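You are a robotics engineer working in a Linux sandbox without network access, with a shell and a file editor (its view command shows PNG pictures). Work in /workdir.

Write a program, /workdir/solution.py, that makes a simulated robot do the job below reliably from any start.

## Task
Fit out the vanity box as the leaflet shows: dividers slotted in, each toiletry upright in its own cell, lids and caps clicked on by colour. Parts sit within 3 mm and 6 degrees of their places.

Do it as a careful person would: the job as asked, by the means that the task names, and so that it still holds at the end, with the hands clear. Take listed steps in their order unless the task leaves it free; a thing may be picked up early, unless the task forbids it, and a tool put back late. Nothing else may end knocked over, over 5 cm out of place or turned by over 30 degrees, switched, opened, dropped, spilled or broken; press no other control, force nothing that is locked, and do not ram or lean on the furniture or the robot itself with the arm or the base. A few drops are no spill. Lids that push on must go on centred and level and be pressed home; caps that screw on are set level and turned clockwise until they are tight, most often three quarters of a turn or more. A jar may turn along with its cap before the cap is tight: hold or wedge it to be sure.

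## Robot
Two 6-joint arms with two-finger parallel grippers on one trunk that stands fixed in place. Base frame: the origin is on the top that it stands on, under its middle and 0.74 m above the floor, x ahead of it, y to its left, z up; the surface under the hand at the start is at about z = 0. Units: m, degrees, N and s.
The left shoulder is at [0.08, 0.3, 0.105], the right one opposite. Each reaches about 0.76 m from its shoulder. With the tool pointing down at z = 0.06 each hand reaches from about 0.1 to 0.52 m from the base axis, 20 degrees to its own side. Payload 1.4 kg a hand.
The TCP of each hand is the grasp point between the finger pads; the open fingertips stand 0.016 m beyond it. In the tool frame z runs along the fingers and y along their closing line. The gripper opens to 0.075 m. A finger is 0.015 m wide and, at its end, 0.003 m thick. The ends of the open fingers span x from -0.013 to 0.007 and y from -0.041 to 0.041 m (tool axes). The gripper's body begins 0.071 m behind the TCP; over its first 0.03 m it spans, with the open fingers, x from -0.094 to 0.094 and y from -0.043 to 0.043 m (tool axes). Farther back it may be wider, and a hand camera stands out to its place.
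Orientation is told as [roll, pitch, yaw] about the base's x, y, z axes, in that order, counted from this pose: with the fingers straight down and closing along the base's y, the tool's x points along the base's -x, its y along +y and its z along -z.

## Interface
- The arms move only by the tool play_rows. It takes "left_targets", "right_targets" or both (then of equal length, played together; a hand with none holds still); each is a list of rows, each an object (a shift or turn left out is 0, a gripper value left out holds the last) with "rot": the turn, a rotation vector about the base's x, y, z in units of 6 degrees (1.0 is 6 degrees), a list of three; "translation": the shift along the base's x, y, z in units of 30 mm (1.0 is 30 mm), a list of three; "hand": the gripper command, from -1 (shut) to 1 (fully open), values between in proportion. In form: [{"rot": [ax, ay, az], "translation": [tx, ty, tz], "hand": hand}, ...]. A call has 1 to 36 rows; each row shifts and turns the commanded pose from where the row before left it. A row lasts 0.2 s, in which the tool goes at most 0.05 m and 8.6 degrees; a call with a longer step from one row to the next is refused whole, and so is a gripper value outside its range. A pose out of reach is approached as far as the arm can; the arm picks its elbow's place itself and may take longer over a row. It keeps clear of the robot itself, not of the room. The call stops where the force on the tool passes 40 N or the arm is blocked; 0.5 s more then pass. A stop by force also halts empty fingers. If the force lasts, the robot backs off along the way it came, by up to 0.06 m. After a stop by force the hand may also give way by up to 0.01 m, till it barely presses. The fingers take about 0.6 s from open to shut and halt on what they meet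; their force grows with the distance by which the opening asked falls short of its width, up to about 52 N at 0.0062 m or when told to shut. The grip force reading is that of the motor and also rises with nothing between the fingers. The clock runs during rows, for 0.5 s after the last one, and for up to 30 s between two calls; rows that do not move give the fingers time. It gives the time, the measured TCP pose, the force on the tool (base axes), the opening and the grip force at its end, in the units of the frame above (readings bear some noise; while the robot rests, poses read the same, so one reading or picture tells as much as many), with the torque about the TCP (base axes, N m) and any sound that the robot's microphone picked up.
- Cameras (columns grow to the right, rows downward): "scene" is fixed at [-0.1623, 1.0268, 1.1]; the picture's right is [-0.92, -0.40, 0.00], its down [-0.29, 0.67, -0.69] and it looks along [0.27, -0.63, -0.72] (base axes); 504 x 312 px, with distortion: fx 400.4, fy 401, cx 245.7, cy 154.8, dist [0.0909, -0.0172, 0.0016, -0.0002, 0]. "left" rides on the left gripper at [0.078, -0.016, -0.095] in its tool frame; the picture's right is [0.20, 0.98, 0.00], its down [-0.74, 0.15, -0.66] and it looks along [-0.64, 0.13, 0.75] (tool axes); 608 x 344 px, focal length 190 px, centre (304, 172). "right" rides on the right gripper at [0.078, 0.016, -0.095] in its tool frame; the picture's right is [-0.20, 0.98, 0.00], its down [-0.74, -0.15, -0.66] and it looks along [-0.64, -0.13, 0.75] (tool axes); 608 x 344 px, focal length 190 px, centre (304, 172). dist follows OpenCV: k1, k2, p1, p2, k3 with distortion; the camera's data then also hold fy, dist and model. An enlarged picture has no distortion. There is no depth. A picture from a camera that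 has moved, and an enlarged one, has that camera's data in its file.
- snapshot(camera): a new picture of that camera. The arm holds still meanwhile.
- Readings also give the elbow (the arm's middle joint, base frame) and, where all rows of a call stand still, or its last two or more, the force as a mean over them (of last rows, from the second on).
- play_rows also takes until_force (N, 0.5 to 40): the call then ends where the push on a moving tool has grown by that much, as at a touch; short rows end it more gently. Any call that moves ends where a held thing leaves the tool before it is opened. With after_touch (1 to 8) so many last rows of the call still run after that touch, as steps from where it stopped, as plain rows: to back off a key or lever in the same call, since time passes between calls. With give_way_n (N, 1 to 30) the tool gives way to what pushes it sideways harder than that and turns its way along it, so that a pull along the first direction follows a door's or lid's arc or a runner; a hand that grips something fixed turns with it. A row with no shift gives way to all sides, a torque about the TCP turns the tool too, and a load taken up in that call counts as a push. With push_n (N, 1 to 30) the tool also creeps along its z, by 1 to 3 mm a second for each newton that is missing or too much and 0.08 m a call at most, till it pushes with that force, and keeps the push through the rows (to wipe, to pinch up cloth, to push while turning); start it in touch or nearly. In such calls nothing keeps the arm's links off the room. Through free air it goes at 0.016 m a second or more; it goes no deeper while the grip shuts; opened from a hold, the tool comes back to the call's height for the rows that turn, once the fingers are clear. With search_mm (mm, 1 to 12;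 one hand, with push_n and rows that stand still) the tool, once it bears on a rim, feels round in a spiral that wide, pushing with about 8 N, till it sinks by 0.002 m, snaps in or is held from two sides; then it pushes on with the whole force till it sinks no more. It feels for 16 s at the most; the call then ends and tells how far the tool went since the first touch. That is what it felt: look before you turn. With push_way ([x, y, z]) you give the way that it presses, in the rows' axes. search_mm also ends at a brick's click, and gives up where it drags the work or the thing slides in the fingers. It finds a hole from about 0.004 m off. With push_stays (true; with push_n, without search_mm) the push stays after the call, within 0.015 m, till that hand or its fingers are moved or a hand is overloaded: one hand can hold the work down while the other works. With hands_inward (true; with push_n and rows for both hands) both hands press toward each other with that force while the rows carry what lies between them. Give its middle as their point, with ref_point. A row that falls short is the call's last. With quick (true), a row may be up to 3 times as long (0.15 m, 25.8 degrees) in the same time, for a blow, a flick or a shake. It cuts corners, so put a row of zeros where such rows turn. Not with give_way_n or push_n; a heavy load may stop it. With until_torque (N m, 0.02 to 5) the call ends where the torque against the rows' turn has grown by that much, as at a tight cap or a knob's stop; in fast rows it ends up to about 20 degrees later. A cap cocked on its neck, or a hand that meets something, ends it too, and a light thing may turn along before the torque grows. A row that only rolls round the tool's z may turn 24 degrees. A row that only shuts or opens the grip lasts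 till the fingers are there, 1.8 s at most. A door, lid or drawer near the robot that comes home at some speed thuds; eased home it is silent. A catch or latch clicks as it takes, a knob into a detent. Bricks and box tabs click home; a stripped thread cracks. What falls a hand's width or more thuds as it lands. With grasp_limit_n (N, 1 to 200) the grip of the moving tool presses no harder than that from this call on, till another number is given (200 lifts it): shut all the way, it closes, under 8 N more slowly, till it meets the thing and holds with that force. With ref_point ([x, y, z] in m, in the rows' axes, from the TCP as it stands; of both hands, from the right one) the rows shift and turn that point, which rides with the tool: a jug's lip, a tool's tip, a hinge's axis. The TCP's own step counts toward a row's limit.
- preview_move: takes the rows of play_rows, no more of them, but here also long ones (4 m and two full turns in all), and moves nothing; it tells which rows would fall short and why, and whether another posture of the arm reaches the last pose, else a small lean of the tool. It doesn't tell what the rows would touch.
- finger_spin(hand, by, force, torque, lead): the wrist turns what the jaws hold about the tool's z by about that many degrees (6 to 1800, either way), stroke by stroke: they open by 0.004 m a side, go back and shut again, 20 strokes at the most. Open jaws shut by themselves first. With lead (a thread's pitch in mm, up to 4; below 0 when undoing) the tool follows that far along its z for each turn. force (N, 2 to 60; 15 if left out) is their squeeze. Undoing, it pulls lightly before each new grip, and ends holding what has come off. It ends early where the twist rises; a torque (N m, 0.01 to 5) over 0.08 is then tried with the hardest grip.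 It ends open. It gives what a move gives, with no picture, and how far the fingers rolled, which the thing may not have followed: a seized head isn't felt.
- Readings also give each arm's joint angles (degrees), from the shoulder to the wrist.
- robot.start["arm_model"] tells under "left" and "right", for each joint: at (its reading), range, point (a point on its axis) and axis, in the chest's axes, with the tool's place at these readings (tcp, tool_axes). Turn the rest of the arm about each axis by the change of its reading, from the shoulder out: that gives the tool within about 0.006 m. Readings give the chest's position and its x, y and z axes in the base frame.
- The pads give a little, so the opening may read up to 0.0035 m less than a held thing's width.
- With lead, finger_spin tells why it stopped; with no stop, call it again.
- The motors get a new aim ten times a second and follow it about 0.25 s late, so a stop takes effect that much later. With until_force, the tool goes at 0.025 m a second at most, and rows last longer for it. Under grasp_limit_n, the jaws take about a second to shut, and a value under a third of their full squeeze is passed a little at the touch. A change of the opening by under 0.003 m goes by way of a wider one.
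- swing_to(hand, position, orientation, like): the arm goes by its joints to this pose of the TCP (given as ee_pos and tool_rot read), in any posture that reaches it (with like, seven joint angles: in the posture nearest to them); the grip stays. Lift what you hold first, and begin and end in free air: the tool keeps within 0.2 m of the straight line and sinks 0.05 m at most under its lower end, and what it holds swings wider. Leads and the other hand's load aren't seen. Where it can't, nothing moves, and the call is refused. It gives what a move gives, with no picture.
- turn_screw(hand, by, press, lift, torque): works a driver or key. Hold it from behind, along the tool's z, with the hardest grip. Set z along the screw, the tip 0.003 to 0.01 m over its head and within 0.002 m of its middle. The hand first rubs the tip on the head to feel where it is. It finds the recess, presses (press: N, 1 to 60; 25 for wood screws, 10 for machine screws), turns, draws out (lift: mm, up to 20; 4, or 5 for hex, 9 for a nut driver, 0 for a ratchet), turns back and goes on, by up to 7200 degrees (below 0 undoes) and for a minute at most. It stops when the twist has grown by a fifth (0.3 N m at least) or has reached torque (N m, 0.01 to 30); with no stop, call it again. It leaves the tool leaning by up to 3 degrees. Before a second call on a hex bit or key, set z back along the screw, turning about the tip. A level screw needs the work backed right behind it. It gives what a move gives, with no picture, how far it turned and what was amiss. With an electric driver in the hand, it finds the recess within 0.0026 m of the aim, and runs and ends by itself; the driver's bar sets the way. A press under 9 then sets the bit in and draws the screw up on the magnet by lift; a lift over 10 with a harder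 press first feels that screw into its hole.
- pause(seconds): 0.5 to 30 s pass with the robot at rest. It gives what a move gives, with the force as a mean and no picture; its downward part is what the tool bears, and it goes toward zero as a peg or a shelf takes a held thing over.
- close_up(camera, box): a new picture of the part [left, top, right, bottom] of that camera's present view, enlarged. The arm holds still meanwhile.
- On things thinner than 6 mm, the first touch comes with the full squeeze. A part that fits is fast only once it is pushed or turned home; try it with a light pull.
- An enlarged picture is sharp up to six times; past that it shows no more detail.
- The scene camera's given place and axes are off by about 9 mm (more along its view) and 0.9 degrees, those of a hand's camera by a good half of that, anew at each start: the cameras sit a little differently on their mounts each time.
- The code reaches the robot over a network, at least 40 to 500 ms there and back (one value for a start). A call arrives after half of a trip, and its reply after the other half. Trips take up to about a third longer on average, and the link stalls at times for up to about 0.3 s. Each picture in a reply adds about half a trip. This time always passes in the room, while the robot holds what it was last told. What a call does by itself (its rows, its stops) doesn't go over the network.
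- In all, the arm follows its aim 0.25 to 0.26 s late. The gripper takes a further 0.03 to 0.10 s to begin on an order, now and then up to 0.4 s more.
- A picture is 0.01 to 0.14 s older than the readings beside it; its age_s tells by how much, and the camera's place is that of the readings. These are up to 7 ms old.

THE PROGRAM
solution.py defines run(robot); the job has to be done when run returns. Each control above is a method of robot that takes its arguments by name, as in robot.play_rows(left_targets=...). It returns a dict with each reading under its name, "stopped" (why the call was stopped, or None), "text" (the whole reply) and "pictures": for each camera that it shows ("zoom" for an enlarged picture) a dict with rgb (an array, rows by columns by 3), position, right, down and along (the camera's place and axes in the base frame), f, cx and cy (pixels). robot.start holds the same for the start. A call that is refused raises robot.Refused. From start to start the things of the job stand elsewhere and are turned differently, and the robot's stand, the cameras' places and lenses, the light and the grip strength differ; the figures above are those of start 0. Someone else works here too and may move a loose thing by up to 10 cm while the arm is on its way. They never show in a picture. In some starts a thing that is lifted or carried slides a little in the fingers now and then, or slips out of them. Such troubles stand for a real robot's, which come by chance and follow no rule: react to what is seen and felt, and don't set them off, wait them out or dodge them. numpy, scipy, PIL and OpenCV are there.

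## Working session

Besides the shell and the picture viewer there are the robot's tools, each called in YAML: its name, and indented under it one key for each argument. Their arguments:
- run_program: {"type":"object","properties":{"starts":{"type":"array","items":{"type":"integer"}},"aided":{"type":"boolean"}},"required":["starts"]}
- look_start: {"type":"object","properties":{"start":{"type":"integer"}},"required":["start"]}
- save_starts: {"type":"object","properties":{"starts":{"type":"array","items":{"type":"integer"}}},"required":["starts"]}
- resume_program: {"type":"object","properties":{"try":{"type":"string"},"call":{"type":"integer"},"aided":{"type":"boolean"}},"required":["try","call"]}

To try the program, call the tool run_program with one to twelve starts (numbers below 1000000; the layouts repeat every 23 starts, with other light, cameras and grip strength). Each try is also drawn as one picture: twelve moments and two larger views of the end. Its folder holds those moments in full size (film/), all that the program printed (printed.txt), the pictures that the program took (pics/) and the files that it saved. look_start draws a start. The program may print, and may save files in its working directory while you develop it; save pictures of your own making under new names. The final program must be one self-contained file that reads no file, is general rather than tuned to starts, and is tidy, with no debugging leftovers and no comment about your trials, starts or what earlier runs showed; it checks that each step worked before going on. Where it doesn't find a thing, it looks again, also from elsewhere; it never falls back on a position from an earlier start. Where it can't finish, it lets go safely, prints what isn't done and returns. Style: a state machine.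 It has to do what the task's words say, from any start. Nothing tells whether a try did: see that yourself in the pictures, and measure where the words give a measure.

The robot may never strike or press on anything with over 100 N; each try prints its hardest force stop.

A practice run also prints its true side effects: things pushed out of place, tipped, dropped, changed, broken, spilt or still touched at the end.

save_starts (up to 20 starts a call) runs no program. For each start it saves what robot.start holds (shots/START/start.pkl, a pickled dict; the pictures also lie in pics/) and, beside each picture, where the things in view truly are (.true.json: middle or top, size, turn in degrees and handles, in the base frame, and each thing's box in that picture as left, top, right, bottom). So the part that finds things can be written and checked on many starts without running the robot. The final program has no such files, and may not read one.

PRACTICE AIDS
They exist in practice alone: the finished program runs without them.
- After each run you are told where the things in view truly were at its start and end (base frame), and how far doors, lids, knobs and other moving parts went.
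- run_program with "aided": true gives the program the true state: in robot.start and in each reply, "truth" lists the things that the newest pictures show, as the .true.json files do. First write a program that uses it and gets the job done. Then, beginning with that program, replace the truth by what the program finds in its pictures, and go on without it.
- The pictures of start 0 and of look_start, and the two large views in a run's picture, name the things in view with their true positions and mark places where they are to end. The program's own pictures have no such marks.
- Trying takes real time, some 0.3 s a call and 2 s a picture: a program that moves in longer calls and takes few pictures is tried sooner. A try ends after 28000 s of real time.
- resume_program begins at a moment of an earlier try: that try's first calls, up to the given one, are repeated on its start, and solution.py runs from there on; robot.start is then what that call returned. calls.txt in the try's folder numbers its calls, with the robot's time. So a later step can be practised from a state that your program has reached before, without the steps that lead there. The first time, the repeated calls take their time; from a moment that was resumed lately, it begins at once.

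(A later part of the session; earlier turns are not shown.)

```bash
cd /workdir && cat src/h_search.py src/i_paths.py
```

```text
# ---------------------------------------------------------------- finding things by their colours

class Evidence:
    """What a view says about where a thing may be, beside the things that are known already."""

    def __init__(self, view, known):
        self.view = view
        w, h = view.size // 4
        grid = np.stack(np.meshgrid(np.arange(w), np.arange(h)), -1).reshape(-1, 2) * 4 + 1.5
        _, depth, _, paints = cast(view.hiders + known, view.eye, view.rays(grid))
        self.depth, self.usual = np.minimum(depth, 9).reshape(h, w), np.zeros(view.rgb.shape[:2], np.float32)
        for paint in np.unique(paints):
            name = PAINT_NAMES[paint]
            where = cv2.dilate(np.uint8(paints == paint).reshape(h, w), np.ones((3, 3)))
            where = cv2.resize(where, tuple(view.size), interpolation=cv2.INTER_NEAREST)
            self.usual = np.maximum(self.usual, where * (view.like(name) if PAINTS[name] else np.float32(0.6)))

    def news(self, paint, at):
        """How well the pixels at (rows, columns) suit a paint and not the known things."""
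        return self.view.like(paint, at) * (1 - self.usual[at])

    def pixels(self, uv):
        uv = np.clip(uv + 0.5, 0, self.view.size // 4 * 4 - 1).astype(int)
        return uv[..., 1], uv[..., 0]

    def weigh(self, thing, poses):
        """For each pose: the area that speaks for it less the area that speaks against it, and the area in sight.

        A thing should show its own paints, and they should end at its outline.
        """
        view, (points, normals, paints, area) = self.view, thing.shape.skin
        local = (inv(view.T) @ poses).astype(np.float32)
        X = apply(local, points.astype(np.float32))
        distance = np.sqrt(np.einsum("...i,...i", X, X))
        facing = -np.einsum("...i,...i", X, normals.astype(np.float32) @ local[:, :3, :3].transpose(0, 2, 1))
        uv = project(X, view.f, view.centre.astype(np.float32))
        v, u = self.pixels(uv)
        shown = area * np.maximum(facing, 0) / distance * (view.inside(uv) & (self.depth[v // 4, u // 4] > distance - 6 * MM))
        worth = np.zeros(shown.shape, np.float32)
        for paint in np.unique(paints):
            name, at = PAINT_NAMES[paint], (v[:, paints == paint], u[:, paints == paint])
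            like = view.like(name, at) if PAINTS[name] else np.maximum(view.like("white", at), view.like(thing.paint, at)).clip(0.55)
            worth[:, paints == paint] = like * (2 - self.usual[at]) - 1
        ways = np.c_[np.cos(np.arange(10) * 36 * DEG), np.sin(np.arange(10) * 36 * DEG)].astype(np.float32)
        ring = np.take_along_axis(uv, (uv @ ways.T).argmax(1)[..., None], 1)
        ring = ring + ways * (2 + 4 * MM * view.f / distance.mean(1))[:, None, None]
        around = self.news(thing.paint, self.pixels(np.concatenate([ring, (ring + np.roll(ring, 1, 1)) / 2], 1)))
        seen = shown.sum(1)
        return (shown * worth).sum(1) - 0.8 * around.mean(1) * seen, seen

    def votes(self, points, paints):
        """How well each point shows one of the paints, and whether it is in sight at all."""
        X = self.view.local(points)
        uv = project(X, self.view.f, self.view.centre)
        v, u = self.pixels(uv)
        seen = self.view.inside(uv) & (self.depth[v // 4, u // 4] > norm(X) - 6 * MM)
        return np.max([self.news(paint, (v, u)) for paint in paints], 0) * seen, seen


def weigh(evidence, thing, poses):
    """The merit of each pose in several views: about 1 at best, and small if little is in sight."""
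    weight, seen = np.sum([each.weigh(thing, poses) for each in evidence], 0)
    return weight / (0.3 * seen + 0.7 * len(evidence) * len(thing.shape.skin[0]) * thing.shape.skin[3] / 4)


def tally(evidence, paints, xs, ys, heights):
    """For a grid of points: the votes of all the views for some paints, and how many views see each point."""
    grid = np.stack(np.meshgrid(xs, ys, heights, indexing="ij"), -1)
    return np.sum([each.votes(grid, paints) for each in evidence], 0)


def likely_places(evidence, thing, low, high, count):
    """For each of a thing's cues, the places within an area at which the views agree best in showing it."""
    pitch = max(8 * MM, thing.reach / 8)
    heights = np.linspace(12 * MM, max(12 * MM, thing.shape.bounds[1][2]), 1 + int(thing.shape.bounds[1][2] / (2 * pitch)))
    xs, ys = (np.arange(a, b, pitch) for a, b in zip(low, high))
    places = []
    for cue in thing.cues:
        votes, seen = tally(evidence, [cue], xs, ys, heights)
        score = cv2.GaussianBlur((votes / (seen + 1)).max(2) ** 2, (0, 0), 0.25 * thing.reach / pitch)
        for _ in range(count):
            i, j = np.unravel_index(score.argmax(), score.shape)
            place = np.array([xs[i], ys[j]])
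            if score[i, j] > 0.01 and all(norm(place - other) > 0.4 * thing.reach for other in places):
                places.append(place)
            score[np.hypot(xs[:, None] - xs[i], ys - ys[j]) < 0.02 + thing.reach] = 0
    return places


def grounded(thing, centres, R, ground):
    """Poses with the middle over the centres and the lowest corner at the height of the ground."""
    T = pose(np.c_[centres[:, :2], ground], R)
    T[:, :2, 3] -= (R @ thing.middle)[:, :2]
    T[:, 2, 3] -= (thing.shape.corners @ R[:, 2].T).min(0)
    return T


def search(evidence, thing, place, rest, rng, ground=(0.0, 0.0), turn=np.pi):
    """The merit and the best pose of a thing that rests in some way near a place; poses are drawn and bred."""
    tilt, play, roll = np.array(rest) * DEG
    spread = 6 * MM + 0.3 * thing.reach
    drawn = rng.normal([*place, 0, np.mean(ground), tilt], [spread, spread, turn, np.ptp(ground), play], (300, 5))
    for shrink in (0.4, 0.25, 0.12, 0.06, 0):
        drawn[:, 3] = np.clip(drawn[:, 3], *ground)
        poses = grounded(thing, drawn, spin(2, drawn[:, 2]) @ spin(0, drawn[:, 4]) @ spin(2, roll), drawn[:, 3])
        merit = weigh(evidence, thing, poses)
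        order = np.argsort(-merit)
        elite = drawn[order[:10]]
        step = shrink * np.array([spread, spread, min(turn, 0.9), 2 * np.ptp(ground), play])
        drawn = np.vstack([elite, np.repeat(elite, 9, 0) + rng.normal(0, step, (90, 5))])
    return merit[order[0]], poses[order[0]]
# ---------------------------------------------------------------- clearance, paths and places to look from

FAR, WANTED_GAP, BERTH = 50 * MM, 22 * MM, 12 * MM
TUCKED = np.array([0, -45, 120, 55, 90, 0]) * DEG
RESTS = np.array([(turn, -42, 112, 75, 90, 0) for turn in (0, -20, -40, -60)] + [(0, -45, 65, 70, 90, 0)]) * DEG

# The robot keeps its arms out of these capsules (two ends and a radius): the mast, its foot, and each shoulder with its foot.
KEEP_OUT = [(np.array(a) * MM, np.array(b) * MM, radius * MM) for a, b, radius in
            [((23, 0, 50), (-187, 0, 500), 25), ((0, 0, 0), (0, 0, 36), 56)]
            + [((60, y, 90), (60, y, 98), 68) for y in (-300, 300)] + [((65, y - 78, 40), (65, y + 78, 40), 40) for y in (-300, 300)]]


def segment_distance(points, a, b):
    along = np.clip(np.sum((points - a) * (b - a), -1) / np.sum((b - a) ** 2, -1), 0, 1)
    return norm(points - a - along[..., None] * (b - a))


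def gaps(centres, radii, obstacles):
    """For sets of balls (sets, balls, 3): how far each set stays from the obstacles, up to FAR."""
    least = np.full(len(centres), FAR)
    flat, sizes = centres.reshape(-1, 3), np.tile(radii, len(centres))
    if not len(flat):
        return least
    low, high = flat.min(0) - radii.max() - FAR, flat.max(0) + radii.max() + FAR
    for thing in obstacles:
        corners = thing.corners
        bottom, top = corners.min(0), corners.max(0)
        if (bottom < high).all() and (top > low).all():
            near = np.flatnonzero(flat[:, 2] - sizes < top[2] + FAR / 2)
            near = near[(np.abs(flat[near] - (bottom + top) / 2) - sizes[near, None] < (top - bottom + FAR) / 2).all(1)]
            if len(near):
                np.minimum.at(least, near // len(radii), thing.distance(flat[near]) - sizes[near])
    return least


def clearance(arm, postures, obstacles, width, thinning=1):
    """How far the arm stays from the obstacles and the table in each posture, up to FAR.

    The links and the bulk of the hand count as larger than they are, the fingers do not.
    """
    centres, radii = hand_balls(arm.side, round(width / MM))
    keep = (radii > 0) | (np.arange(len(radii)) // 2 % thinning == 0)
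    hand = apply(arm.hand_at(postures), centres[keep])
    links = apply(arm.base, link_balls(arm.side, postures))
    balls, sizes = np.concatenate([hand, links[:, 3:]], 1), np.r_[radii[keep], LINK_RADII[3:] + 4 * MM]
    return np.minimum(gaps(balls, sizes, obstacles), (balls[..., 2] - sizes).min(1))


def own_clearance(arm, postures, width):
    """How far the hand and forearm stay from the rest of the robot: as the robot reckons by its motors, and in truth."""
    (centres, radii), angles = hand_balls(arm.side, round(width / MM)), np.concatenate([arm.motors_for(postures), postures])
    keep = (radii > 0) | (np.arange(len(radii)) % 13 < 2)
    hand, links = apply(forward(arm.side, angles), centres[keep]), link_balls(arm.side, angles)
    balls, sizes = np.concatenate([hand, links[:, 9:]], 1), np.r_[radii[keep], LINK_RADII[9:] - 7 * MM]
    least = np.minimum((segment_distance(hand, links[:, :1], links[:, 6:7]) - radii[keep]).min(1),
                       segment_distance(hand[:, -1], links[:, 7], links[:, 12])) - 0.045
    near = balls[..., 0].min(1) < 0.22
    for a, b, radius in KEEP_OUT:
        least[near] = np.minimum(least[near], (segment_distance(balls[near], a, b) - sizes).min(1) - radius)
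    return np.minimum(least[:len(postures)], least[len(postures):] + 6 * MM)


def load_clearance(thing, poses, obstacles):
    """How far a thing stays from the obstacles and the table at each pose."""
    points = apply(poses, np.vstack([thing.shape.skin[0][:110], thing.shape.corners[::1 + len(thing.shape.corners) // 50]]))
    return np.minimum(gaps(points, np.zeros(points.shape[1]), obstacles), points[..., 2].min(1))


def room_for(arm, postures, obstacles, width):
    """The clearance of the arm, also from the robot itself, and of what it holds."""
    least = np.minimum(clearance(arm, postures, obstacles, width, 3), own_clearance(arm, postures, width))
    if arm.held:
        least = np.minimum(least, load_clearance(arm.held, arm.hand_at(postures) @ arm.hold, obstacles))
    return least


def rise(arm, q, height, way=EZ, berth=BERTH):
    """Postures 10 mm apart that take the hand straight up from q.

    Only as far as the arm needs that, the hand leans outward, or slides within the plane of its fingers to give the
    robot's body a berth.
    """
    T, postures = arm.hand_at(q), [q]
    wrist = apply(T, -TCP_FROM_WRIST) - shoulder_axis(arm.side)
    axis, across, lean, slide = unit(np.cross(wrist, EZ)), unit(np.cross(T[:3, 1], EZ)), 0.0, 0.0
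    for up in np.arange(0.01, height + 1e-6, 0.01):
        leans, found = lean + np.arange(0, 9, 1.0) * DEG, []
        turns = np.array([rot(axis * a) for a in leans]) @ T[:3, :3]
        for aside in slide + np.array([0, 4, -4, 8, -8, 12, -12]) * MM:
            options = arm.posture_for(pose(T[:3, 3] + up * way + aside * across, turns))
            for k in np.flatnonzero(arm.room(options) > min(2 * DEG, arm.room(q)))[:1]:
                gap = own_clearance(arm, options[k:k + 1], max(arm.width, 0.06))[0]
                found.append((min(gap, berth) - 0.1 * abs(aside - slide), gap, leans[k], aside, options[k]))
            if not found or found[-1][1] >= berth:
                break
        if not found:
            break
        _, _, lean, slide, posture = max(found, key=lambda each: each[0])
        postures.append(posture)
    return np.array(postures)


def between(a, b):
    count = int(np.abs(b - a).max() / (3 * DEG)) + 1
    return a + (b - a) * np.arange(1, count + 1)[:, None] / count


def plan_path(arm, goal, obstacles, width, rng, detour=0):
    """Postures and speeds that take the arm to the goal: up, across in the clear, and down.

    A detour is a random way, and the higher its number, the wider the berth it gives the robot's body.
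    """
    def free(postures):
        return room_for(arm, postures, obstacles, width)

    def ways_up(q):
        postures = rise(arm, q, 0.18, EZ, (1 + detour) * BERTH)
        room = free(postures)
        hemmed = np.flatnonzero(room < min(room[0] - 2 * MM, 6 * MM))
        top = hemmed[0] if len(hemmed) else len(postures)
        clear = np.flatnonzero(room[:top] >= min(WANTED_GAP, room[:top].max()))
        return [postures[:k + 1] for k in sorted({min(clear[0] + more, clear[-1]) for more in (0, 4, 9, 18)})]

    def tucked(q):
        return np.r_[q[0], TUCKED[1:4], q[4:]]

    ups, downs = ways_up(arm.posture), ways_up(goal)
    tries = sorted(([up, [], down] for up in ups for down in downs), key=lambda way: len(way[0]) + len(way[2]))
    for up, down in ((ups[0], downs[0]), (ups[-1], downs[-1])):
        a, b = up[-1], down[-1]
        tries += [[up, vias, down] for vias in ([tucked((a + b) / 2)], [tucked(a), tucked(b)], [tucked(a)], [tucked(b)])]
    if detour:
        tries = []
    for k in range(80):
        up, down = ups[rng.integers(len(ups))], downs[rng.integers(len(downs))]
        ends = [up[-1], down[-1]] if k % 2 else [(up[-1] + down[-1]) / 2]
        vias = [q + (tucked(q) - q) * rng.uniform() + rng.normal(0, [0.2, 0.2, 0.3, 0.4, 0.3, 0.5]) for q in ends]
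        if arm.room(np.array(vias)).min() > 3 * DEG:
            tries.append([up, vias, down])
    best = None
    for up, vias, down in tries:
        keys = [up[-1], *vias, down[-1]]
        across = np.vstack([up[-1:]] + [between(a, b) for a, b in zip(keys, keys[1:])])
        room = free(across)
        gone = np.r_[0, np.cumsum(norm(np.diff(arm.hand_at(across)[:, :3, 3], axis=0)))]
        wanted = np.minimum(WANTED_GAP, np.minimum(room[0] + 0.15 * gone, room[-1] + 0.15 * (gone[-1] - gone)) - MM)
        lack = (wanted - room).max() + (arm.room(across).min() < min(0, arm.room(across[0])))
        if best is None or lack < best[0]:
            best = lack, up, across, down
        if lack <= 0:
            break
    lack, up, across, down = best
    if lack > 0.6 * WANTED_GAP:
        raise Trouble("no clear way")
    speeds = np.r_[[0.45] * (len(up) - 1), [1.0 if lack <= 0 else 0.5] * (len(across) - 1), [0.45] * (len(down) - 1)]
    return np.vstack([up[1:], across[1:], down[-2::-1] if len(down) > 1 else down[:0]]), speeds


def viewpoint(arm, points, obstacles, hiders, rng, distance=0.25, elevation=55, unlike=(), facing=()):
    """A posture from which the hand's camera sees the points, and what is amiss with it as a cost.

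    unlike lists postures to differ from, facing the directions from which the points are best seen.
    """
    count, target = 8000, points.mean(0)
    rising = np.clip(rng.normal(elevation, 14, count), 12, 88) * DEG
    bearing = rng.uniform(-np.pi, np.pi, count)
    away = distance * np.exp(rng.normal(0, 0.25, count))
    sight = spin(2, bearing) @ spin(1, np.pi / 2 + rising) @ spin(2, rng.uniform(-np.pi, np.pi, count))
    R = sight @ spin(0, -rng.uniform(12, 32, count) * DEG) @ spin(1, rng.normal(0, 14, count) * DEG)
    cameras = pose(target - away[:, None] * sight[..., 2], R)
    postures = arm.posture_for(cameras @ inv(arm.mount))
    good = arm.room(postures) > 5 * DEG
    postures, cameras = postures[good], cameras[good]
    X = np.einsum("nkj,nji->nki", points - cameras[:, None, :3, 3], cameras[:, :3, :3])
    framed = (np.abs(project(X, arm.focal, 0)) < arm.size / 2 - 8).all(-1)
    cost = (3 * (1 - framed.mean(1)) + np.abs(np.log(away[good] / distance)) + np.abs(rising[good] / DEG - elevation) / 40
            + 0.12 * norm(postures - arm.posture))
    if len(unlike):
        cost -= np.minimum(cdist(postures, np.array(unlike)).min(1), 1.5)
    if len(facing):
        cost += 2 * (1 - (unit(cameras[:, :3, 3] - target) @ np.transpose(facing)).max(1))
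    order = []
    for batch in np.array_split(np.argsort(cost), 1 + len(cost) // 80):
        if len(order) < 25:
            order += list(batch[room_for(arm, postures[batch], obstacles, arm.width) > WANTED_GAP])
    order = np.array(order[:30], int)
    if not len(order):
        if distance > 0.9:
            raise Trouble("no place to look from")
        return viewpoint(arm, points, obstacles, hiders, rng, 1.25 * distance, max(25, elevation - 8), unlike, facing)
    for k in order:
        eye, hand = cameras[k, :3, 3], cameras[k] @ inv(arm.mount)
        depth = cast(hiders + hand_things(arm.side, hand, arm.width), eye, unit(points - eye))[1]
        cost[k] += 3 * np.mean(framed[k] & (depth < norm(points - eye) - 8 * MM))
    return postures[order[cost[order].argmin()]], cost[order].min()


def lookout(arm, cells, need, obstacles, hiders, rng):
    """The posture that shows the most of the cells that need to be seen, and how well it shows each."""
    def quality(cameras):
        X = np.einsum("nkj,nji->nki", cells - cameras[:, None, :3, 3], cameras[:, :3, :3])
        uv, distance = project(X, arm.focal, arm.centre), norm(X)
        framed = ((uv > 10) & (uv < arm.size - 10)).all(-1)
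        u, v = (np.clip(uv, 0, arm.size - 1) // 8).astype(int).transpose(2, 0, 1)
        return framed * open_sight[v, u] * np.minimum(1, 0.4 / distance) ** 2 * np.minimum(1, 1.3 * cameras[:, 2:3, 3] / distance)

    uv = np.stack(np.meshgrid(*(np.arange(4, n + 8, 8) for n in arm.size)), -1)
    rays = unit(np.dstack([(uv - arm.centre) / arm.focal, np.ones(uv.shape[:2])])) @ arm.mount[:3, :3].T
    hidden = cast(hand_things(arm.side, np.eye(4), arm.width), arm.mount[:3, 3], rays.reshape(-1, 3))[0] >= 0
    open_sight = 1 - cv2.dilate(np.uint8(hidden).reshape(uv.shape[:2]), np.ones((3, 3)))
    postures = rng.uniform([-100, -60, 30, 130, 45, -110], [100, 40, 150, 235, 135, 110], (3000, 6)) * DEG
    postures[:, 3] -= postures[:, 1] + postures[:, 2]
    postures = postures[arm.room(postures) > 5 * DEG]
    postures = postures[room_for(arm, postures, obstacles, arm.width) > WANTED_GAP][:700]
    cameras = arm.hand_at(postures) @ arm.mount
    shown, effort = quality(cameras), 1 + 0.06 * norm(postures - arm.posture)
    best = np.argsort(-shown @ need / effort)[:40]
    for k in best:
        to = cells - cameras[k, :3, 3]
        shown[k] *= cast(hiders + [arm.limbs(postures[k])], cameras[k, :3, 3], unit(to))[1] > norm(to)
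    k = best[(shown[best] @ need / effort[best]).argmax()]
    return postures[k], shown[k]
```

```bash
cd /workdir; ls; wc -l src/*.py; cat src/k_room.py
```

```text
build.sh
dev
pics
res.sh
runs
shots
solution.py
src
src_024
src_031
src_037
src_044
start0
   116 src/a_geometry.py
    57 src/b_paints.py
   196 src/c_solids.py
   203 src/d_shapes.py
   236 src/e_view.py
    93 src/f_kinematics.py
   352 src/g_arm.py
   111 src/h_search.py
   222 src/i_paths.py
    91 src/j_calibration.py
   316 src/k_room.py
   152 src/l_grasps.py
   215 src/m_rig.py
   524 src/n_job.py
  2884 total


# ---------------------------------------------------------------- what is known to be where

def table_top(low, high):
    return Thing("table", Blocks([cuboid(*np.c_[low, high] / MM, (-20, -2), "table")]), np.eye(4))


def nearest_turn(part, T, like):
    """The pose T, turned about the part's own axis in a way that changes nothing, to come closest to another pose."""
    R = T[:3, :3].T @ like[:3, :3]
    angle = np.arctan2(R[1, 0] - R[0, 1], R[0, 0] + R[1, 1])
    return T @ flat_pose(0, 0, angle if part.round else np.pi * np.round(angle / np.pi))


LOOSE, FLAT = firmness(8, 10), firmness((8, 8, 1.5), (0.4, 0.4, 10))
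STANDING, REGISTERED = firmness((3, 3, 0.4), (0.4, 0.4, 3)), firmness(0.35, 0.05)


class Room:
    """The things on the table as last seen, and the walls behind it and to its right."""

    def __init__(self, rng):
        self.rng = rng
        self.box = Thing("vanity box", box_shape(), paint="felt")
        self.leaflet = Thing("leaflet", leaflet_shape(), paint="paper")
        self.boards = [Thing("board", board_shape(rails), paint="board") for rails in (True, False)]
        self.parts = leaflet_parts()
        self.stands = [post(0, 0, 54, 48), post(0, 0, 36, 110), post(0, 0, 24, 700).at(pose(0.1 * EZ, spin(1, -25 * DEG)))]
        for s in SIDES.values():
            self.stands += [post(0.06, 0.3 * s, 42, 100), slab("stand", (22, 98), (300 * s - 102, 300 * s + 102), (0, 12))]
        self.any_leaflet = slab("leaflet", (470, 900), (-900, 900), (0, 900))
        self.any_part, self.unsure = slab("part", (-100, 800), (-900, 900), (-900, 120)), True
        self.box_lost = False
        self.bound(0.66, -0.40)
        self.top = table_top((-0.2, -1.1), (1.0, 1.1))

    def things(self, *without):
        """All that is found on the table."""
        found = [thing for thing in [self.box, self.leaflet] + self.boards + self.parts if thing.T is not None]
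        return self.stands + [thing for thing in found if thing not in without]

    def obstacles(self, *without):
        """The things, the walls, and the spaces in which something not yet found may stand."""
        unknown = [self.any_leaflet] * (self.leaflet.T is None) + [self.any_part] * self.unsure
        return self.things(*without) + self.walls + unknown

    def lift_for(self, part, T):
        """How far a part has to go straight up from a pose to be clear of the box or of its host."""
        if part.kind == "cover":
            return 18 * MM
        return (RIM - FLOOR + (12 if part.kind == "divider" else 6)) * MM if self.in_box(T[:3, 3]) else 15 * MM

    def over(self, thing, point):
        return (np.abs(apply(inv(thing.T), point)[:2]) < thing.shape.bounds[1][:2]).all()

    def in_box(self, point):
        return self.over(self.box, point)

    def move_box(self, T, *without):
        """Puts the box, and what is in it, at a new pose."""
        move = T @ inv(self.box.T)
        for part in self.parts:
            if part.T is not None and part not in without and self.in_box(part.centre):
                part.T = move @ part.T
        self.box.T = T

    def ground(self, part):
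        """Lowers or lifts a part outside the box onto the table or board that it must be resting on."""
        foot = part.corners[part.corners[:, 2].argmin()]
        edge = min(np.max(np.abs(apply(inv(board.T), foot)[:2]) - board.shape.bounds[1][:2]) for board in self.boards)
        levels = np.array([0.0] * int(edge > -8 * MM) + [BOARD_TOP * MM] * int(edge < 8 * MM))
        step = levels[np.abs(levels - foot[2]).argmin()] - foot[2]
        if step > -12 * MM and not self.in_box(part.centre):
            part.T = shifted(part.T, step * EZ)

    def goal(self, part):
        return (part.host or self.box).T @ part.home

    def bound(self, back, right):
        """Sets where the walls begin."""
        self.back, self.right = back, right
        self.top = table_top(*self.table)
        self.walls = [slab("wall", (back / MM + 5, 1500), (-1500, 1500), (0, 1200)),
                      slab("wall", (-900, 1500), (-1500, right / MM - 5), (0, 1200)),
                      slab("next table", (-200, 900), (right / MM + 1210, 1800), (0, 120))]

    @property
    def table(self):
        """Two opposite corners of the table."""
        return np.array([-0.04, self.right]), np.array([self.back, self.right + 1.2])

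    def evidence(self, shots, *without):
        return [Evidence(shot, self.things(*without) + [self.top]) for shot in shots]

    def best_of(self, evidence, thing, place, count):
        """The views that show most of a place."""
        points = np.r_[place[:2], 0.4 * thing.shape.bounds[1][2] + 0.01] + 0.5 * thing.reach * np.r_[np.eye(3)[:2], -np.eye(3)[:2], [[0, 0, 0]]]
        merit = np.array([each.votes(points, thing.cues)[1].mean() * each.view.f / norm(points[-1] - each.view.eye) for each in evidence])
        return [evidence[k] for k in np.argsort(-merit)[:count] if merit[k] > 0]

    def refine(self, thing, shots, firm, stages=((0, 5), (0, 3), (0, 2))):
        """Fits a thing's edges in several views."""
        free = {thing: firm, **{shot: firmness(1, 0.25) for shot in shots[1:]}}
        cameras = [shot.T for shot in shots]
        fit = Fit(shots, self.things(thing) + [thing], free, (), stages)
        for shot, T in zip(shots, cameras):
            shot.T = T
        return fit

    def has_room(self, thing, *without):
        """Whether a thing's middle is over the table and not within another thing."""
        low, high = self.table
        others = [other.distance(thing.centre[None])[0] for other in self.things(*self.boards, *without)]
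        return (low < thing.centre[:2]).all() and (thing.centre[:2] < high).all() and min(others) > 0.3 * np.ptp(thing.shape.bounds, axis=0).min()

    def candidates(self, evidence, thing, places, ground=(0.0, 0.0), turn=np.pi):
        """Poses near the places, each with its merit, best first."""
        found = []
        for place in places:
            best = self.best_of(evidence, thing, place, 8)
            for rest in thing.rests if best else ():
                merit, T = search(best, thing, place, rest, self.rng, ground, turn)
                if self.has_room(thing.at(T), thing):
                    found.append((merit - 0.03 * (rest != UPRIGHT), T, best))
        return sorted(found, key=lambda each: -each[0])

    def find_box(self, shot, *without):
        """Seeks the box, with what is in it, round where it was; tells whether it shows."""
        within = [part for part in self.parts if part.T is not None and part not in without and self.in_box(part.centre)]
        marks = [self.box] + [part for part in within if part.kind == "divider" and part.placed]
        camera, found = shot.T, [(0.45, None)]
        moves = [flat_pose(*xy, yaw * DEG) for xy in itertools.product(np.arange(-0.1, 0.101, 0.008), repeat=2) for yaw in range(-30, 31, 6)]
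        poses = self.box.T @ np.array(moves)
        evidence = self.evidence([shot], self.box, *within)
        merit = np.concatenate([weigh(evidence, self.box, batch) for batch in np.array_split(poses, 20)])
        for T in [self.box.T, *poses[np.argsort(-merit)[:24:3]]]:
            shot.T = self.box.T @ inv(T) @ camera
            fit = Fit([shot], marks + within[len(marks) - 1:], {shot: firmness(15, 3)}, marks, ((1, 7), (1, 4), (0, 5), (0, 2.5)))
            found.append((fit.share[self.box] * (fit.length[self.box] > 200), camera @ inv(shot.T) @ self.box.T))
        shot.T, T = camera, max(found, key=lambda each: each[0])[1]
        if T is not None:
            self.move_box(flat_pose(*T[:2, 3], heading(T[:, 0])), *without)
            self.box_lost = False
        return T is not None

    def find_front(self, shots):
        """Turns the box so that the wall with the yellow plate is its front; tells whether the views leave no doubt."""
        wall = np.array([(x, -95.5, z) for x in range(-48, 49, 3) for z in (20, 23, 27, 30)]) * MM
        plate, beside = np.abs(wall[:, 0]) < 26 * MM, np.abs(wall[:, 0]) > 35 * MM
        poses, weights = [self.box.T @ flat_pose(0, 0, yaw) for yaw in (0, np.pi)], np.zeros(2)
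        for shot, (k, T) in itertools.product(shots, enumerate(poses)):
            points = apply(T, wall)
            to, uv = points - shot.eye, shot.project(points)
            seen = shot.inside(uv) & (cast(shot.hiders + self.things(), shot.eye, unit(to))[1] > norm(to) - 3 * MM)
            if min(seen[plate].mean(), seen[beside].mean()) > 0.3:
                yellow = sample(shot.soft, uv[:, None])[:, 0] / shot.white @ [0, 1, -0.7] + 0.02
                contrast = np.median(yellow[plate & seen]) / max(np.median(yellow[beside & seen]), 0.02)
                size = np.clip(np.mean(unit(to) @ T[:3, 1] * shot.f / norm(to)) / 200, 0, 1) ** 2
                weights[k] += size * np.clip((contrast - 1.45) / 0.4, -1, 1)
        self.box.T = poses[weights.argmax()]
        self.box.note = weights  # dev
        return np.ptp(weights) > 1.2

    def find_walls(self, shots):
        """The walls begin where a dark skirting runs along the table."""
        xs, ys = np.arange(0, 0.9, 0.005), self.box.T[1, 3] - np.arange(-0.55, 0.85, 0.005)
        votes, seen = tally(self.evidence(shots), ["skirting"], xs, ys, [0.0])[..., 0]
        beside = np.abs(np.abs(ys - self.box.T[1, 3]) - 0.42) < 0.1
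        back = np.flatnonzero((votes[:, beside].sum(1) > 0.35 * seen[:, beside].sum(1) + 5) & (xs > 0.55))
        right = np.flatnonzero((votes[20:120].sum(0) > 0.4 * seen[20:120].sum(0) + 5) & (ys < min(-0.37, self.box.T[1, 3] - 0.5)))
        self.bound(xs[back[0]] if len(back) else self.back, ys[right[0]] if len(right) else self.right)

    def fit_fixture(self, thing, evidence, poses, least):
        """Gives a thing that stands flat the one of the poses at which its edges fit best, if they fit well enough."""
        found = [(least, None)]
        for thing.T in poses:
            shots = [each.view for each in self.best_of(evidence, thing, thing.centre, 6)]
            fit = self.refine(thing, shots, firmness((25, 25, 0.1), (0.01, 0.01, 5)), ((2, 6), (2, 4), (1, 4), (0, 4), (0, 2.5)))
            found.append((fit.share[thing], thing.T))
        thing.T = max(found, key=lambda each: each[0])[1]

    def find_leaflet(self, shots):
        """Its foot is a line with paper right behind it and none before it."""
        evidence = self.evidence(shots, self.leaflet)
        xs, ys = np.arange(0.36, self.back, 0.005), self.box.T[1, 3] + np.arange(-0.5, 0.5, 0.005)
        votes, seen = tally(evidence, ["paper"], xs, ys, [7 * MM])[..., 0]
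        pattern = np.full((11, 95), -1.0)
        pattern[5:, 5:-5] = 1
        score = cv2.filter2D(votes / (seen + 1), -1, pattern, borderType=cv2.BORDER_CONSTANT)
        i, j = np.unravel_index(score.argmax(), score.shape)
        self.fit_fixture(self.leaflet, evidence, [flat_pose(xs[i], ys[j] + aside) for aside in (0, -0.03, 0.03)], 0.6)

    def find_boards(self, shots):
        """The rack is to the left of the box, the plain board to its right."""
        evidence, (low, high), y = self.evidence(shots, *self.boards), self.table, self.box.T[1, 3]
        for board, area in zip(self.boards, (((low[0], y), high), (low, (high[0], y)))):
            places = likely_places(evidence, board, *area, 1)
            self.fit_fixture(board, evidence, [T for _, T, _ in self.candidates(evidence, board, places * 2, turn=0.05)], 0.4)

    def find_dividers(self, shots):
        """The dividers begin in the slots of the rack."""
        evidence, rack = self.evidence(shots), self.boards[0]
        for part, x in zip(self.parts, RACK_SLOTS):
            part.T = rack.T @ flat_pose(x * MM, 0, np.pi / 2, BOARD_TOP * MM)
        for part in self.parts[:len(RACK_SLOTS)]:
            views = [each.view for each in self.best_of(evidence, part, part.centre, 6)]
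            self.refine(part, views, firmness((2, 2, 1), (0.03, 0.5, 0.5), part.T), ((0, 3), (0, 2)))

    def find_part(self, part, shots, low, high, level=BOARD_TOP):
        """Seeks a part within an area, up to some level in mm, by its paints; its edges decide among the best poses."""
        evidence = self.evidence(shots, part)
        tried = [(0.6, None)]
        for place in likely_places(evidence, part, low, high, 4):
            found = self.candidates(evidence, part, [place], (0.0, level * MM))
            for merit, part.T, best in found[:3]:
                if merit > max(found[0][0] - 0.25, tried[0][0] - 0.9):
                    fit = self.refine(part, [each.view for each in best[:5]], firmness((6, 6, 4), 15))
                    edges = fit.share[part] * min(1, fit.length[part] / (20000 * part.reach)) ** 0.5
                    misses = sum(norm(part.centre - point) < 0.03 for point in part.missed_at)
                    tried.append((weigh(best, part, part.T[None])[0] + edges - 0.15 * misses, part.T))
                    tried.sort(key=lambda each: -each[0])
        say("found", part.name, np.round([each[0] for each in tried[:5]], 2))  # dev
        part.T = tried[0][1]
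        if part.T is not None:
            self.ground(part)
            part.top_known = part.lettering is None

    def laid_flat(self, part, T):
        """The pose nearest to T at which a part rests flat on what is under its middle."""
        up, centre = T[2, :3], apply(T, part.middle)
        if part.round:
            face = np.sign(up[2]) * EZ if abs(up[2]) > 0.7 else unit(up * [1, 1, 0])
        else:
            face = np.sign(up) * (np.abs(up) == np.abs(up).max())
        on_board = any(self.over(board, centre) for board in self.boards)
        level = FLOOR if self.in_box(centre) else BOARD_TOP * on_board
        return grounded(part, centre[None], (rot(turn_between(T[:3, :3] @ face, EZ)) @ T[:3, :3])[None], [level * MM])[0]

    def recognise(self, part, shot):
        """The pose at which a close view shows a part near where it was last seen, or None. A flat rest is preferred."""
        def trial(T, error, firm, bonus=0.0):
            thing = part.at(T)
            fit = Fit([shot], self.things(part) + [thing], {thing: firm}, (), stages_for(shot, thing, error))
            return fit.share[thing] + bonus, fit.length[thing], weigh(evidence, part, thing.T[None])[0], thing.T

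        evidence, foot = self.evidence([shot], part), part.corners[:, 2].min()
        if part.kind == "divider" and self.stands_upright(part):
            tried = [trial(part.T, 8, firmness((4, 4, 2), (0.03, 0.7, 1.5), part.T))]
        else:
            found = self.candidates(evidence, part, [part.centre[:2]], (foot - 8 * MM, foot + 5 * MM))
            tried = [trial(part.T, 8, LOOSE)] + [trial(T, 3, LOOSE) for merit, T, _ in found if merit > found[0][0] - 0.25]
            tried += [trial(self.laid_flat(part, T), 6, FLAT, 0.05) for T in [part.T] + [each[3] for each in tried[1:]]]
        longest = max(length for _, length, _, _ in tried) + 1
        share, _, merit, T = max(tried, key=lambda each: (each[0] - 0.3) * each[1] / longest + 0.5 * each[2])
        say("recognise", [f"{s:.2f}/{n:.0f}/{m:.2f}/t{angle_between(T[:3, 2], EZ) / DEG:.0f}" for s, n, m, T in tried])  # dev
        if share < 0.38 or share + merit < 0.4:
            return None
        return T if part.lettering is None else self.right_way_up(part, T, shot)

    def right_way_up(self, part, T, shot):
        """T or its reverse, whichever puts the part's lettering where the view shows print; else the one it had before."""
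        poses, inks = [T, part.reversed(T)], []
        points = np.array([apply(each, part.lettering) for each in poses])
        to, uv = points - shot.eye, shot.project(points)
        depth = cast(shot.hiders + self.things(part) + [part.at(T)], shot.eye, unit(to).reshape(-1, 3))[1].reshape(to.shape[:3])
        shown = (shot.inside(uv, 2) & (depth > norm(to) - 1.5 * MM) & (norm(np.diff(uv, axis=2)).min(2, keepdims=True) > 0.6)).all(2)
        for columns, seen in zip(uv, shown):
            if seen.sum() >= 5:
                colour = np.log(sample(shot.soft, columns[seen]) + 10)
                inks.append(np.abs(np.diff(colour, 2, axis=1)).mean())
        say("ink", np.round(inks, 4), shown.sum(1))  # dev
        if len(inks) == 2 and max(inks) > max(3 * min(inks), 0.04):
            part.top_known = True
            return poses[np.argmax(inks)]
        along = T[:3, 2] @ part.T[:3, 2]
        part.top_known &= abs(along) > 0.7
        return poses[int(along < 0 and (part.top_known or not part.round))]

    def stands_upright(self, part):
        return part.T[2, 2] > np.cos(12 * DEG)

    def register(self, shot, *without):
        """Fits a camera's pose to the box and the dividers in it; tells whether that worked."""
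        camera, marks = shot.T, [self.box] + [part for part in self.parts if part.kind == "divider" and part.placed]
        fit = Fit([shot], self.things(*without), {shot: firmness(8, 1.5)}, marks, stages_for(shot, self.box, 8))
        length = sum(fit.length.values())
        share = sum(fit.share[mark] * fit.length[mark] for mark in marks) / (length + 1)
        say("register", f"{share:.2f}/{length:.0f}", (twist_to(camera, shot.T) * U6).round(1))  # dev
        if share < 0.38 or length < 200:
            shot.T = camera
            return False
        return True

    def inspect(self, part, shots):
        """Finds a part near its place in the box; tells whether it shows there."""
        before, part.T = part.T, nearest_turn(part, self.goal(part), part.T)
        if part.kind == "divider":
            free = {part: firmness((0.7, 0.7, 4), (0.1, 2, 0.3), part.T)}
        elif part.kind == "cover":
            free = {part: firmness((2, 2, 3), 3), part.host: STANDING}
        else:
            free = {part: STANDING}
        fit = Fit(shots, self.things(), {**free, **dict.fromkeys(shots, REGISTERED)}, (), stages_for(shots[0], part, 4))
        say("inspect", [f"{fit.share[p]:.2f}/{fit.length[p]:.0f}" for p in fit.share])  # dev
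        if fit.share[part] < 0.35:
            part.T = before
        return part.T is not before

    def is_home(self, part, shift, turn=4.5 * DEG):
        goal = nearest_turn(part, self.goal(part), part.T)
        ends = np.array([-EX, EX]) * part.size[0] / 2 if part.kind == "divider" else np.zeros((1, 3))
        off = (apply(part.T, ends) - apply(goal, ends)) * (1 if part.kind in ("divider", "cover") else [1, 1, 0])
        return norm(off).max() < shift and norm(twist_to(goal, part.T)[3:]) < turn
```

```bash
cd /workdir; cat src/m_rig.py
```

```text
# ---------------------------------------------------------------- the two arms in the room

TIPS = np.array([(0, -20, 12), (0, 20, 12), (0, 0, -15)]) * MM


def around(thing, margin):
    """Points that frame a thing with some room to spare."""
    return np.vstack([thing.corners + margin * way for way in np.r_[np.eye(3), -np.eye(3)]])


class Rig:
    """Moves the arms clear of each other and of the room, and takes the pictures.

    An arm's lane is the space in which it is about to go down and up; the other arm does not stop there.
    """

    def __init__(self, link, room, rng):
        self.link, self.arms, self.room, self.rng = link, link.arms, room, rng
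        self.lanes = {arm: [] for arm in self.arms}

    def other(self, arm):
        return self.arms[1 - self.arms.index(arm)]

    def other_body(self, arm, margin=0.0):
        other = self.other(arm)
        return other.body(other.posture, other.width, margin)

    def obstacles(self, arm):
        return self.room.obstacles(arm.held) + self.other_body(arm, 15 * MM)

    def go(self, arm, q, opening=None):
        """Goes to a posture, by another way if the robot will not take the first."""
        width = arm.width if opening is None else max(arm.width, opening)
        for detour in range(4):
            try:
                return arm.follow(*plan_path(arm, q, self.obstacles(arm), width, self.rng, detour), opening=opening)
            except OutOfBounds:
                if detour == 3:
                    raise

    def park(self, arm):
        self.lanes[arm] = []
        room = np.minimum(room_for(arm, RESTS, self.room.obstacles() + self.lanes[self.other(arm)], arm.width), WANTED_GAP)
        away = np.abs(RESTS - arm.posture).max(1)
        k = np.argmax(room + MM * (away < 6 * DEG))
        if away[k] > 6 * DEG:
            self.go(arm, RESTS[k])

    def go_somewhere(self, arm, choose):
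        """Goes to a posture that choose gives, asking for another while there is no way to it."""
        for tries_left in range(3, -1, -1):
            choice = choose()
            try:
                self.go(arm, choice[0])
                return choice
            except Trouble:
                if not tries_left:
                    raise

    def viewpoint(self, arm, points, **wishes):
        obstacles = self.obstacles(arm) + self.lanes[self.other(arm)]
        return viewpoint(arm, points, obstacles, self.room.things() + self.other_body(arm), self.rng, **wishes)

    def face(self, points, arm=None, **wishes):
        """Brings a camera to where it sees the points: that of the given arm, or else the one that can see them better."""
        if arm is None:
            arm = min(self.arms, key=lambda each: self.viewpoint(each, points, **wishes)[1])
            self.park(self.other(arm))
        self.go_somewhere(arm, lambda: self.viewpoint(arm, points, **wishes))
        return arm

    def scan(self, arm, cells, need, count):
        """Wide pictures of the cells that most need to be seen; need shrinks as they are."""
        self.shut(arm)
        for _ in range(count):
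            hiders = self.room.things() + self.other_body(arm)
            _, shown = self.go_somewhere(arm, lambda: lookout(arm, cells, need, self.obstacles(arm), hiders, self.rng))
            need *= 1 - 0.7 * shown
            yield arm.look()

    def hover(self, arm, hand, height, width):
        """Goes to the lowest place with room to spare, at least so high over a pose of the hand."""
        postures = rise(arm, arm.posture_for(hand), height + 0.06, arm.way_up(hand))
        self.lanes[arm] = [thing for q in postures[::4] for thing in arm.body(q, width, 15 * MM)]
        self.park(self.other(arm))
        postures = postures[min(int(np.ceil(height / 0.01)), len(postures) - 1):]
        room = np.minimum(room_for(arm, postures, self.obstacles(arm), width), 12 * MM)
        if room.max() < 0:
            raise Trouble("there is no room for the hand")
        self.go(arm, postures[room.argmax()], None if arm.held else width)

    def descend(self, arm, hand, down_to=0.0, insist=True):
        """Comes straight down toward a pose of the hand, aiming so far short of it; tells how far above that aim it ends.

        Friction may halt the arm early, so it insists once where that is near.
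        """
        way = arm.way_up(hand)
        aim = shifted(hand, down_to * way)
        q = arm.posture_for(aim)
        if arm.room(q) < -1.5 * DEG:
            raise OutOfBounds("a pose is out of reach")
        arm.follow(rise(arm, q, (arm.hand - aim)[:3, 3] @ way - 2 * MM, way)[::-1], 0.3)
        short = (arm.hand - aim)[:3, 3] @ way
        return self.descend(arm, hand, down_to, False) if insist and 3 * MM < short < 12 * MM else short

    def withdraw(self, arm, height):
        """Goes up, with a wider berth for the robot's body if the robot asks for that."""
        for berth in (BERTH, 3 * BERTH):
            with suppress(OutOfBounds):
                return arm.follow(rise(arm, arm.posture, max(height, 0.01) + 0.005, arm.way_up(arm.hand), berth), 0.35)
        raise OutOfBounds("the hand cannot go up")

    def back_off(self, arm, height):
        """Withdraws as far as the robot will, beginning by its joints if the arm's aim is in doubt."""
        if arm.astray:
            with suppress(self.link.robot.Refused):
                arm.swing_up()
        for share in (1, 0.5, 0.2) if height else ():
            with suppress(OutOfBounds):
                return self.withdraw(arm, share * height)

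    def opening_for(self, arm, hand, width, *without):
        """How wide the fingers may open round a part at a pose of the hand."""
        others = self.room.obstacles(*without, *self.room.boards)
        openings = np.minimum(width + 2 * np.r_[PLAY, 4 * MM, 6 * MM, 9 * MM], WIDEST)
        room = [min(hand_gap(arm, hand[None], each, others)[0], (each - width) / 2,
                    own_clearance(arm, arm.posture_for(hand[None]), each)[0]) for each in openings]
        return openings[np.argmax(room)]

    def shut(self, arm):
        """Brings empty fingers together, where they hide the least."""
        if arm.width > 8 * MM:
            arm.open_to(4 * MM)

    def spread(self, arm):
        """Opens the fingers out of their camera's way, as far as there is room."""
        for opening in np.arange(min(WIDEST, arm.width + 0.03), arm.width + 5 * MM, -5 * MM):
            if clearance(arm, arm.posture[None], self.obstacles(arm), opening)[0] > 7 * MM:
                return arm.open_to(opening)

    def watch_box(self, arm):
        """A picture of the box from where the hand is; the box and what is in it are put where they show from here."""
        shot = arm.look(self.room.box.corners)
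        camera = shot.T
        if arm.held:
            shot.riders = shot.riders + [arm.held.at(inv(camera) @ arm.held.T)]
        if not self.room.register(shot, arm.held):
            raise BoxLost("the box is not where it was")
        self.room.move_box(camera @ inv(shot.T) @ self.room.box.T, arm.held)
        shot.place()
        return shot

    def call_witness(self, arm, points, facing, elevation):
        """Brings the other hand's camera to where it sees some points from the side; None if it cannot get there."""
        witness = self.other(arm)
        self.shut(witness)
        try:
            return self.face(points, witness, distance=0.23, elevation=elevation, facing=facing)
        except Trouble:
            return None

    def testimony(self, witness, points=None):
        """A witness's picture, placed by how the box shows in it and enlarged round any points; none if the box does not."""
        shot = witness and witness.look(self.room.box.corners)
        if not shot or not self.room.register(shot):
            return []
        if points is not None:
            camera, shot = shot.T, witness.look(points)
            shot.T = camera
        return [shot]

    def views(self, points, distance, count):
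        """Pictures of some points in the box, so many from each hand."""
        shots = []
        for arm in self.arms:
            self.park(arm)
        for arm in self.arms:
            self.shut(arm)
            been = []
            for _ in range(count):
                been.append(self.face(points, arm, distance=distance, elevation=65, unlike=been).posture)
                shots += self.testimony(arm, points)
            self.park(arm)
        if not shots:
            raise BoxLost("the box is not where it was")
        return shots

    def watch_held(self, arm, shots, error, beside=None):
        """Finds how the held part sits in the fingers: at first up to so many mm off from where it was thought to, then farther.

        beside maps other things that are to be found along with it to the firmness of their poses.
        """
        part, others, tried = arm.held, {**(beside or {}), **dict.fromkeys(shots[1:], REGISTERED)}, []
        before = {mover: mover.T for mover in [part, *others]}
        pad = apply(arm.hand, PAD * EZ)
        for error, swing in ((error, 0), (8, 0), (16, 0), (10, -20), (10, 20)):
            for mover, T in before.items():
                mover.T = T
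            part.T = turned(part.T, swing * DEG * arm.hand[:3, 1], pad)
            lever = np.eye(6)
            lever[:3, 3:] = np.cross(np.eye(3), pad - part.T[:3, 3]).T
            firm = lever.T @ firmness((error, 0.4, error), (0.7, 2 * error, 0.7), arm.hand) @ lever
            fit = Fit(shots, self.room.things(), {part: firm, **others}, (), stages_for(shots[0], part, error))
            say("held", [f"{fit.share[p]:.2f}/{fit.length[p]:.0f}" for p in fit.share], (twist_to(arm.hold, inv(arm.hand) @ part.T) * U6).round(1))  # dev
            tried.append((min(fit.share.values()) - 0.04 * bool(tried), {mover: mover.T for mover in before}))
            if tried[-1][0] > 0.55:
                break
        share, poses = max([(0.3, before)] + tried, key=lambda each: each[0])
        for mover, T in poses.items():
            mover.T = T
        if poses is before:
            raise Trouble("the part does not show in the fingers")
        arm.hold = inv(arm.hand) @ part.T
```

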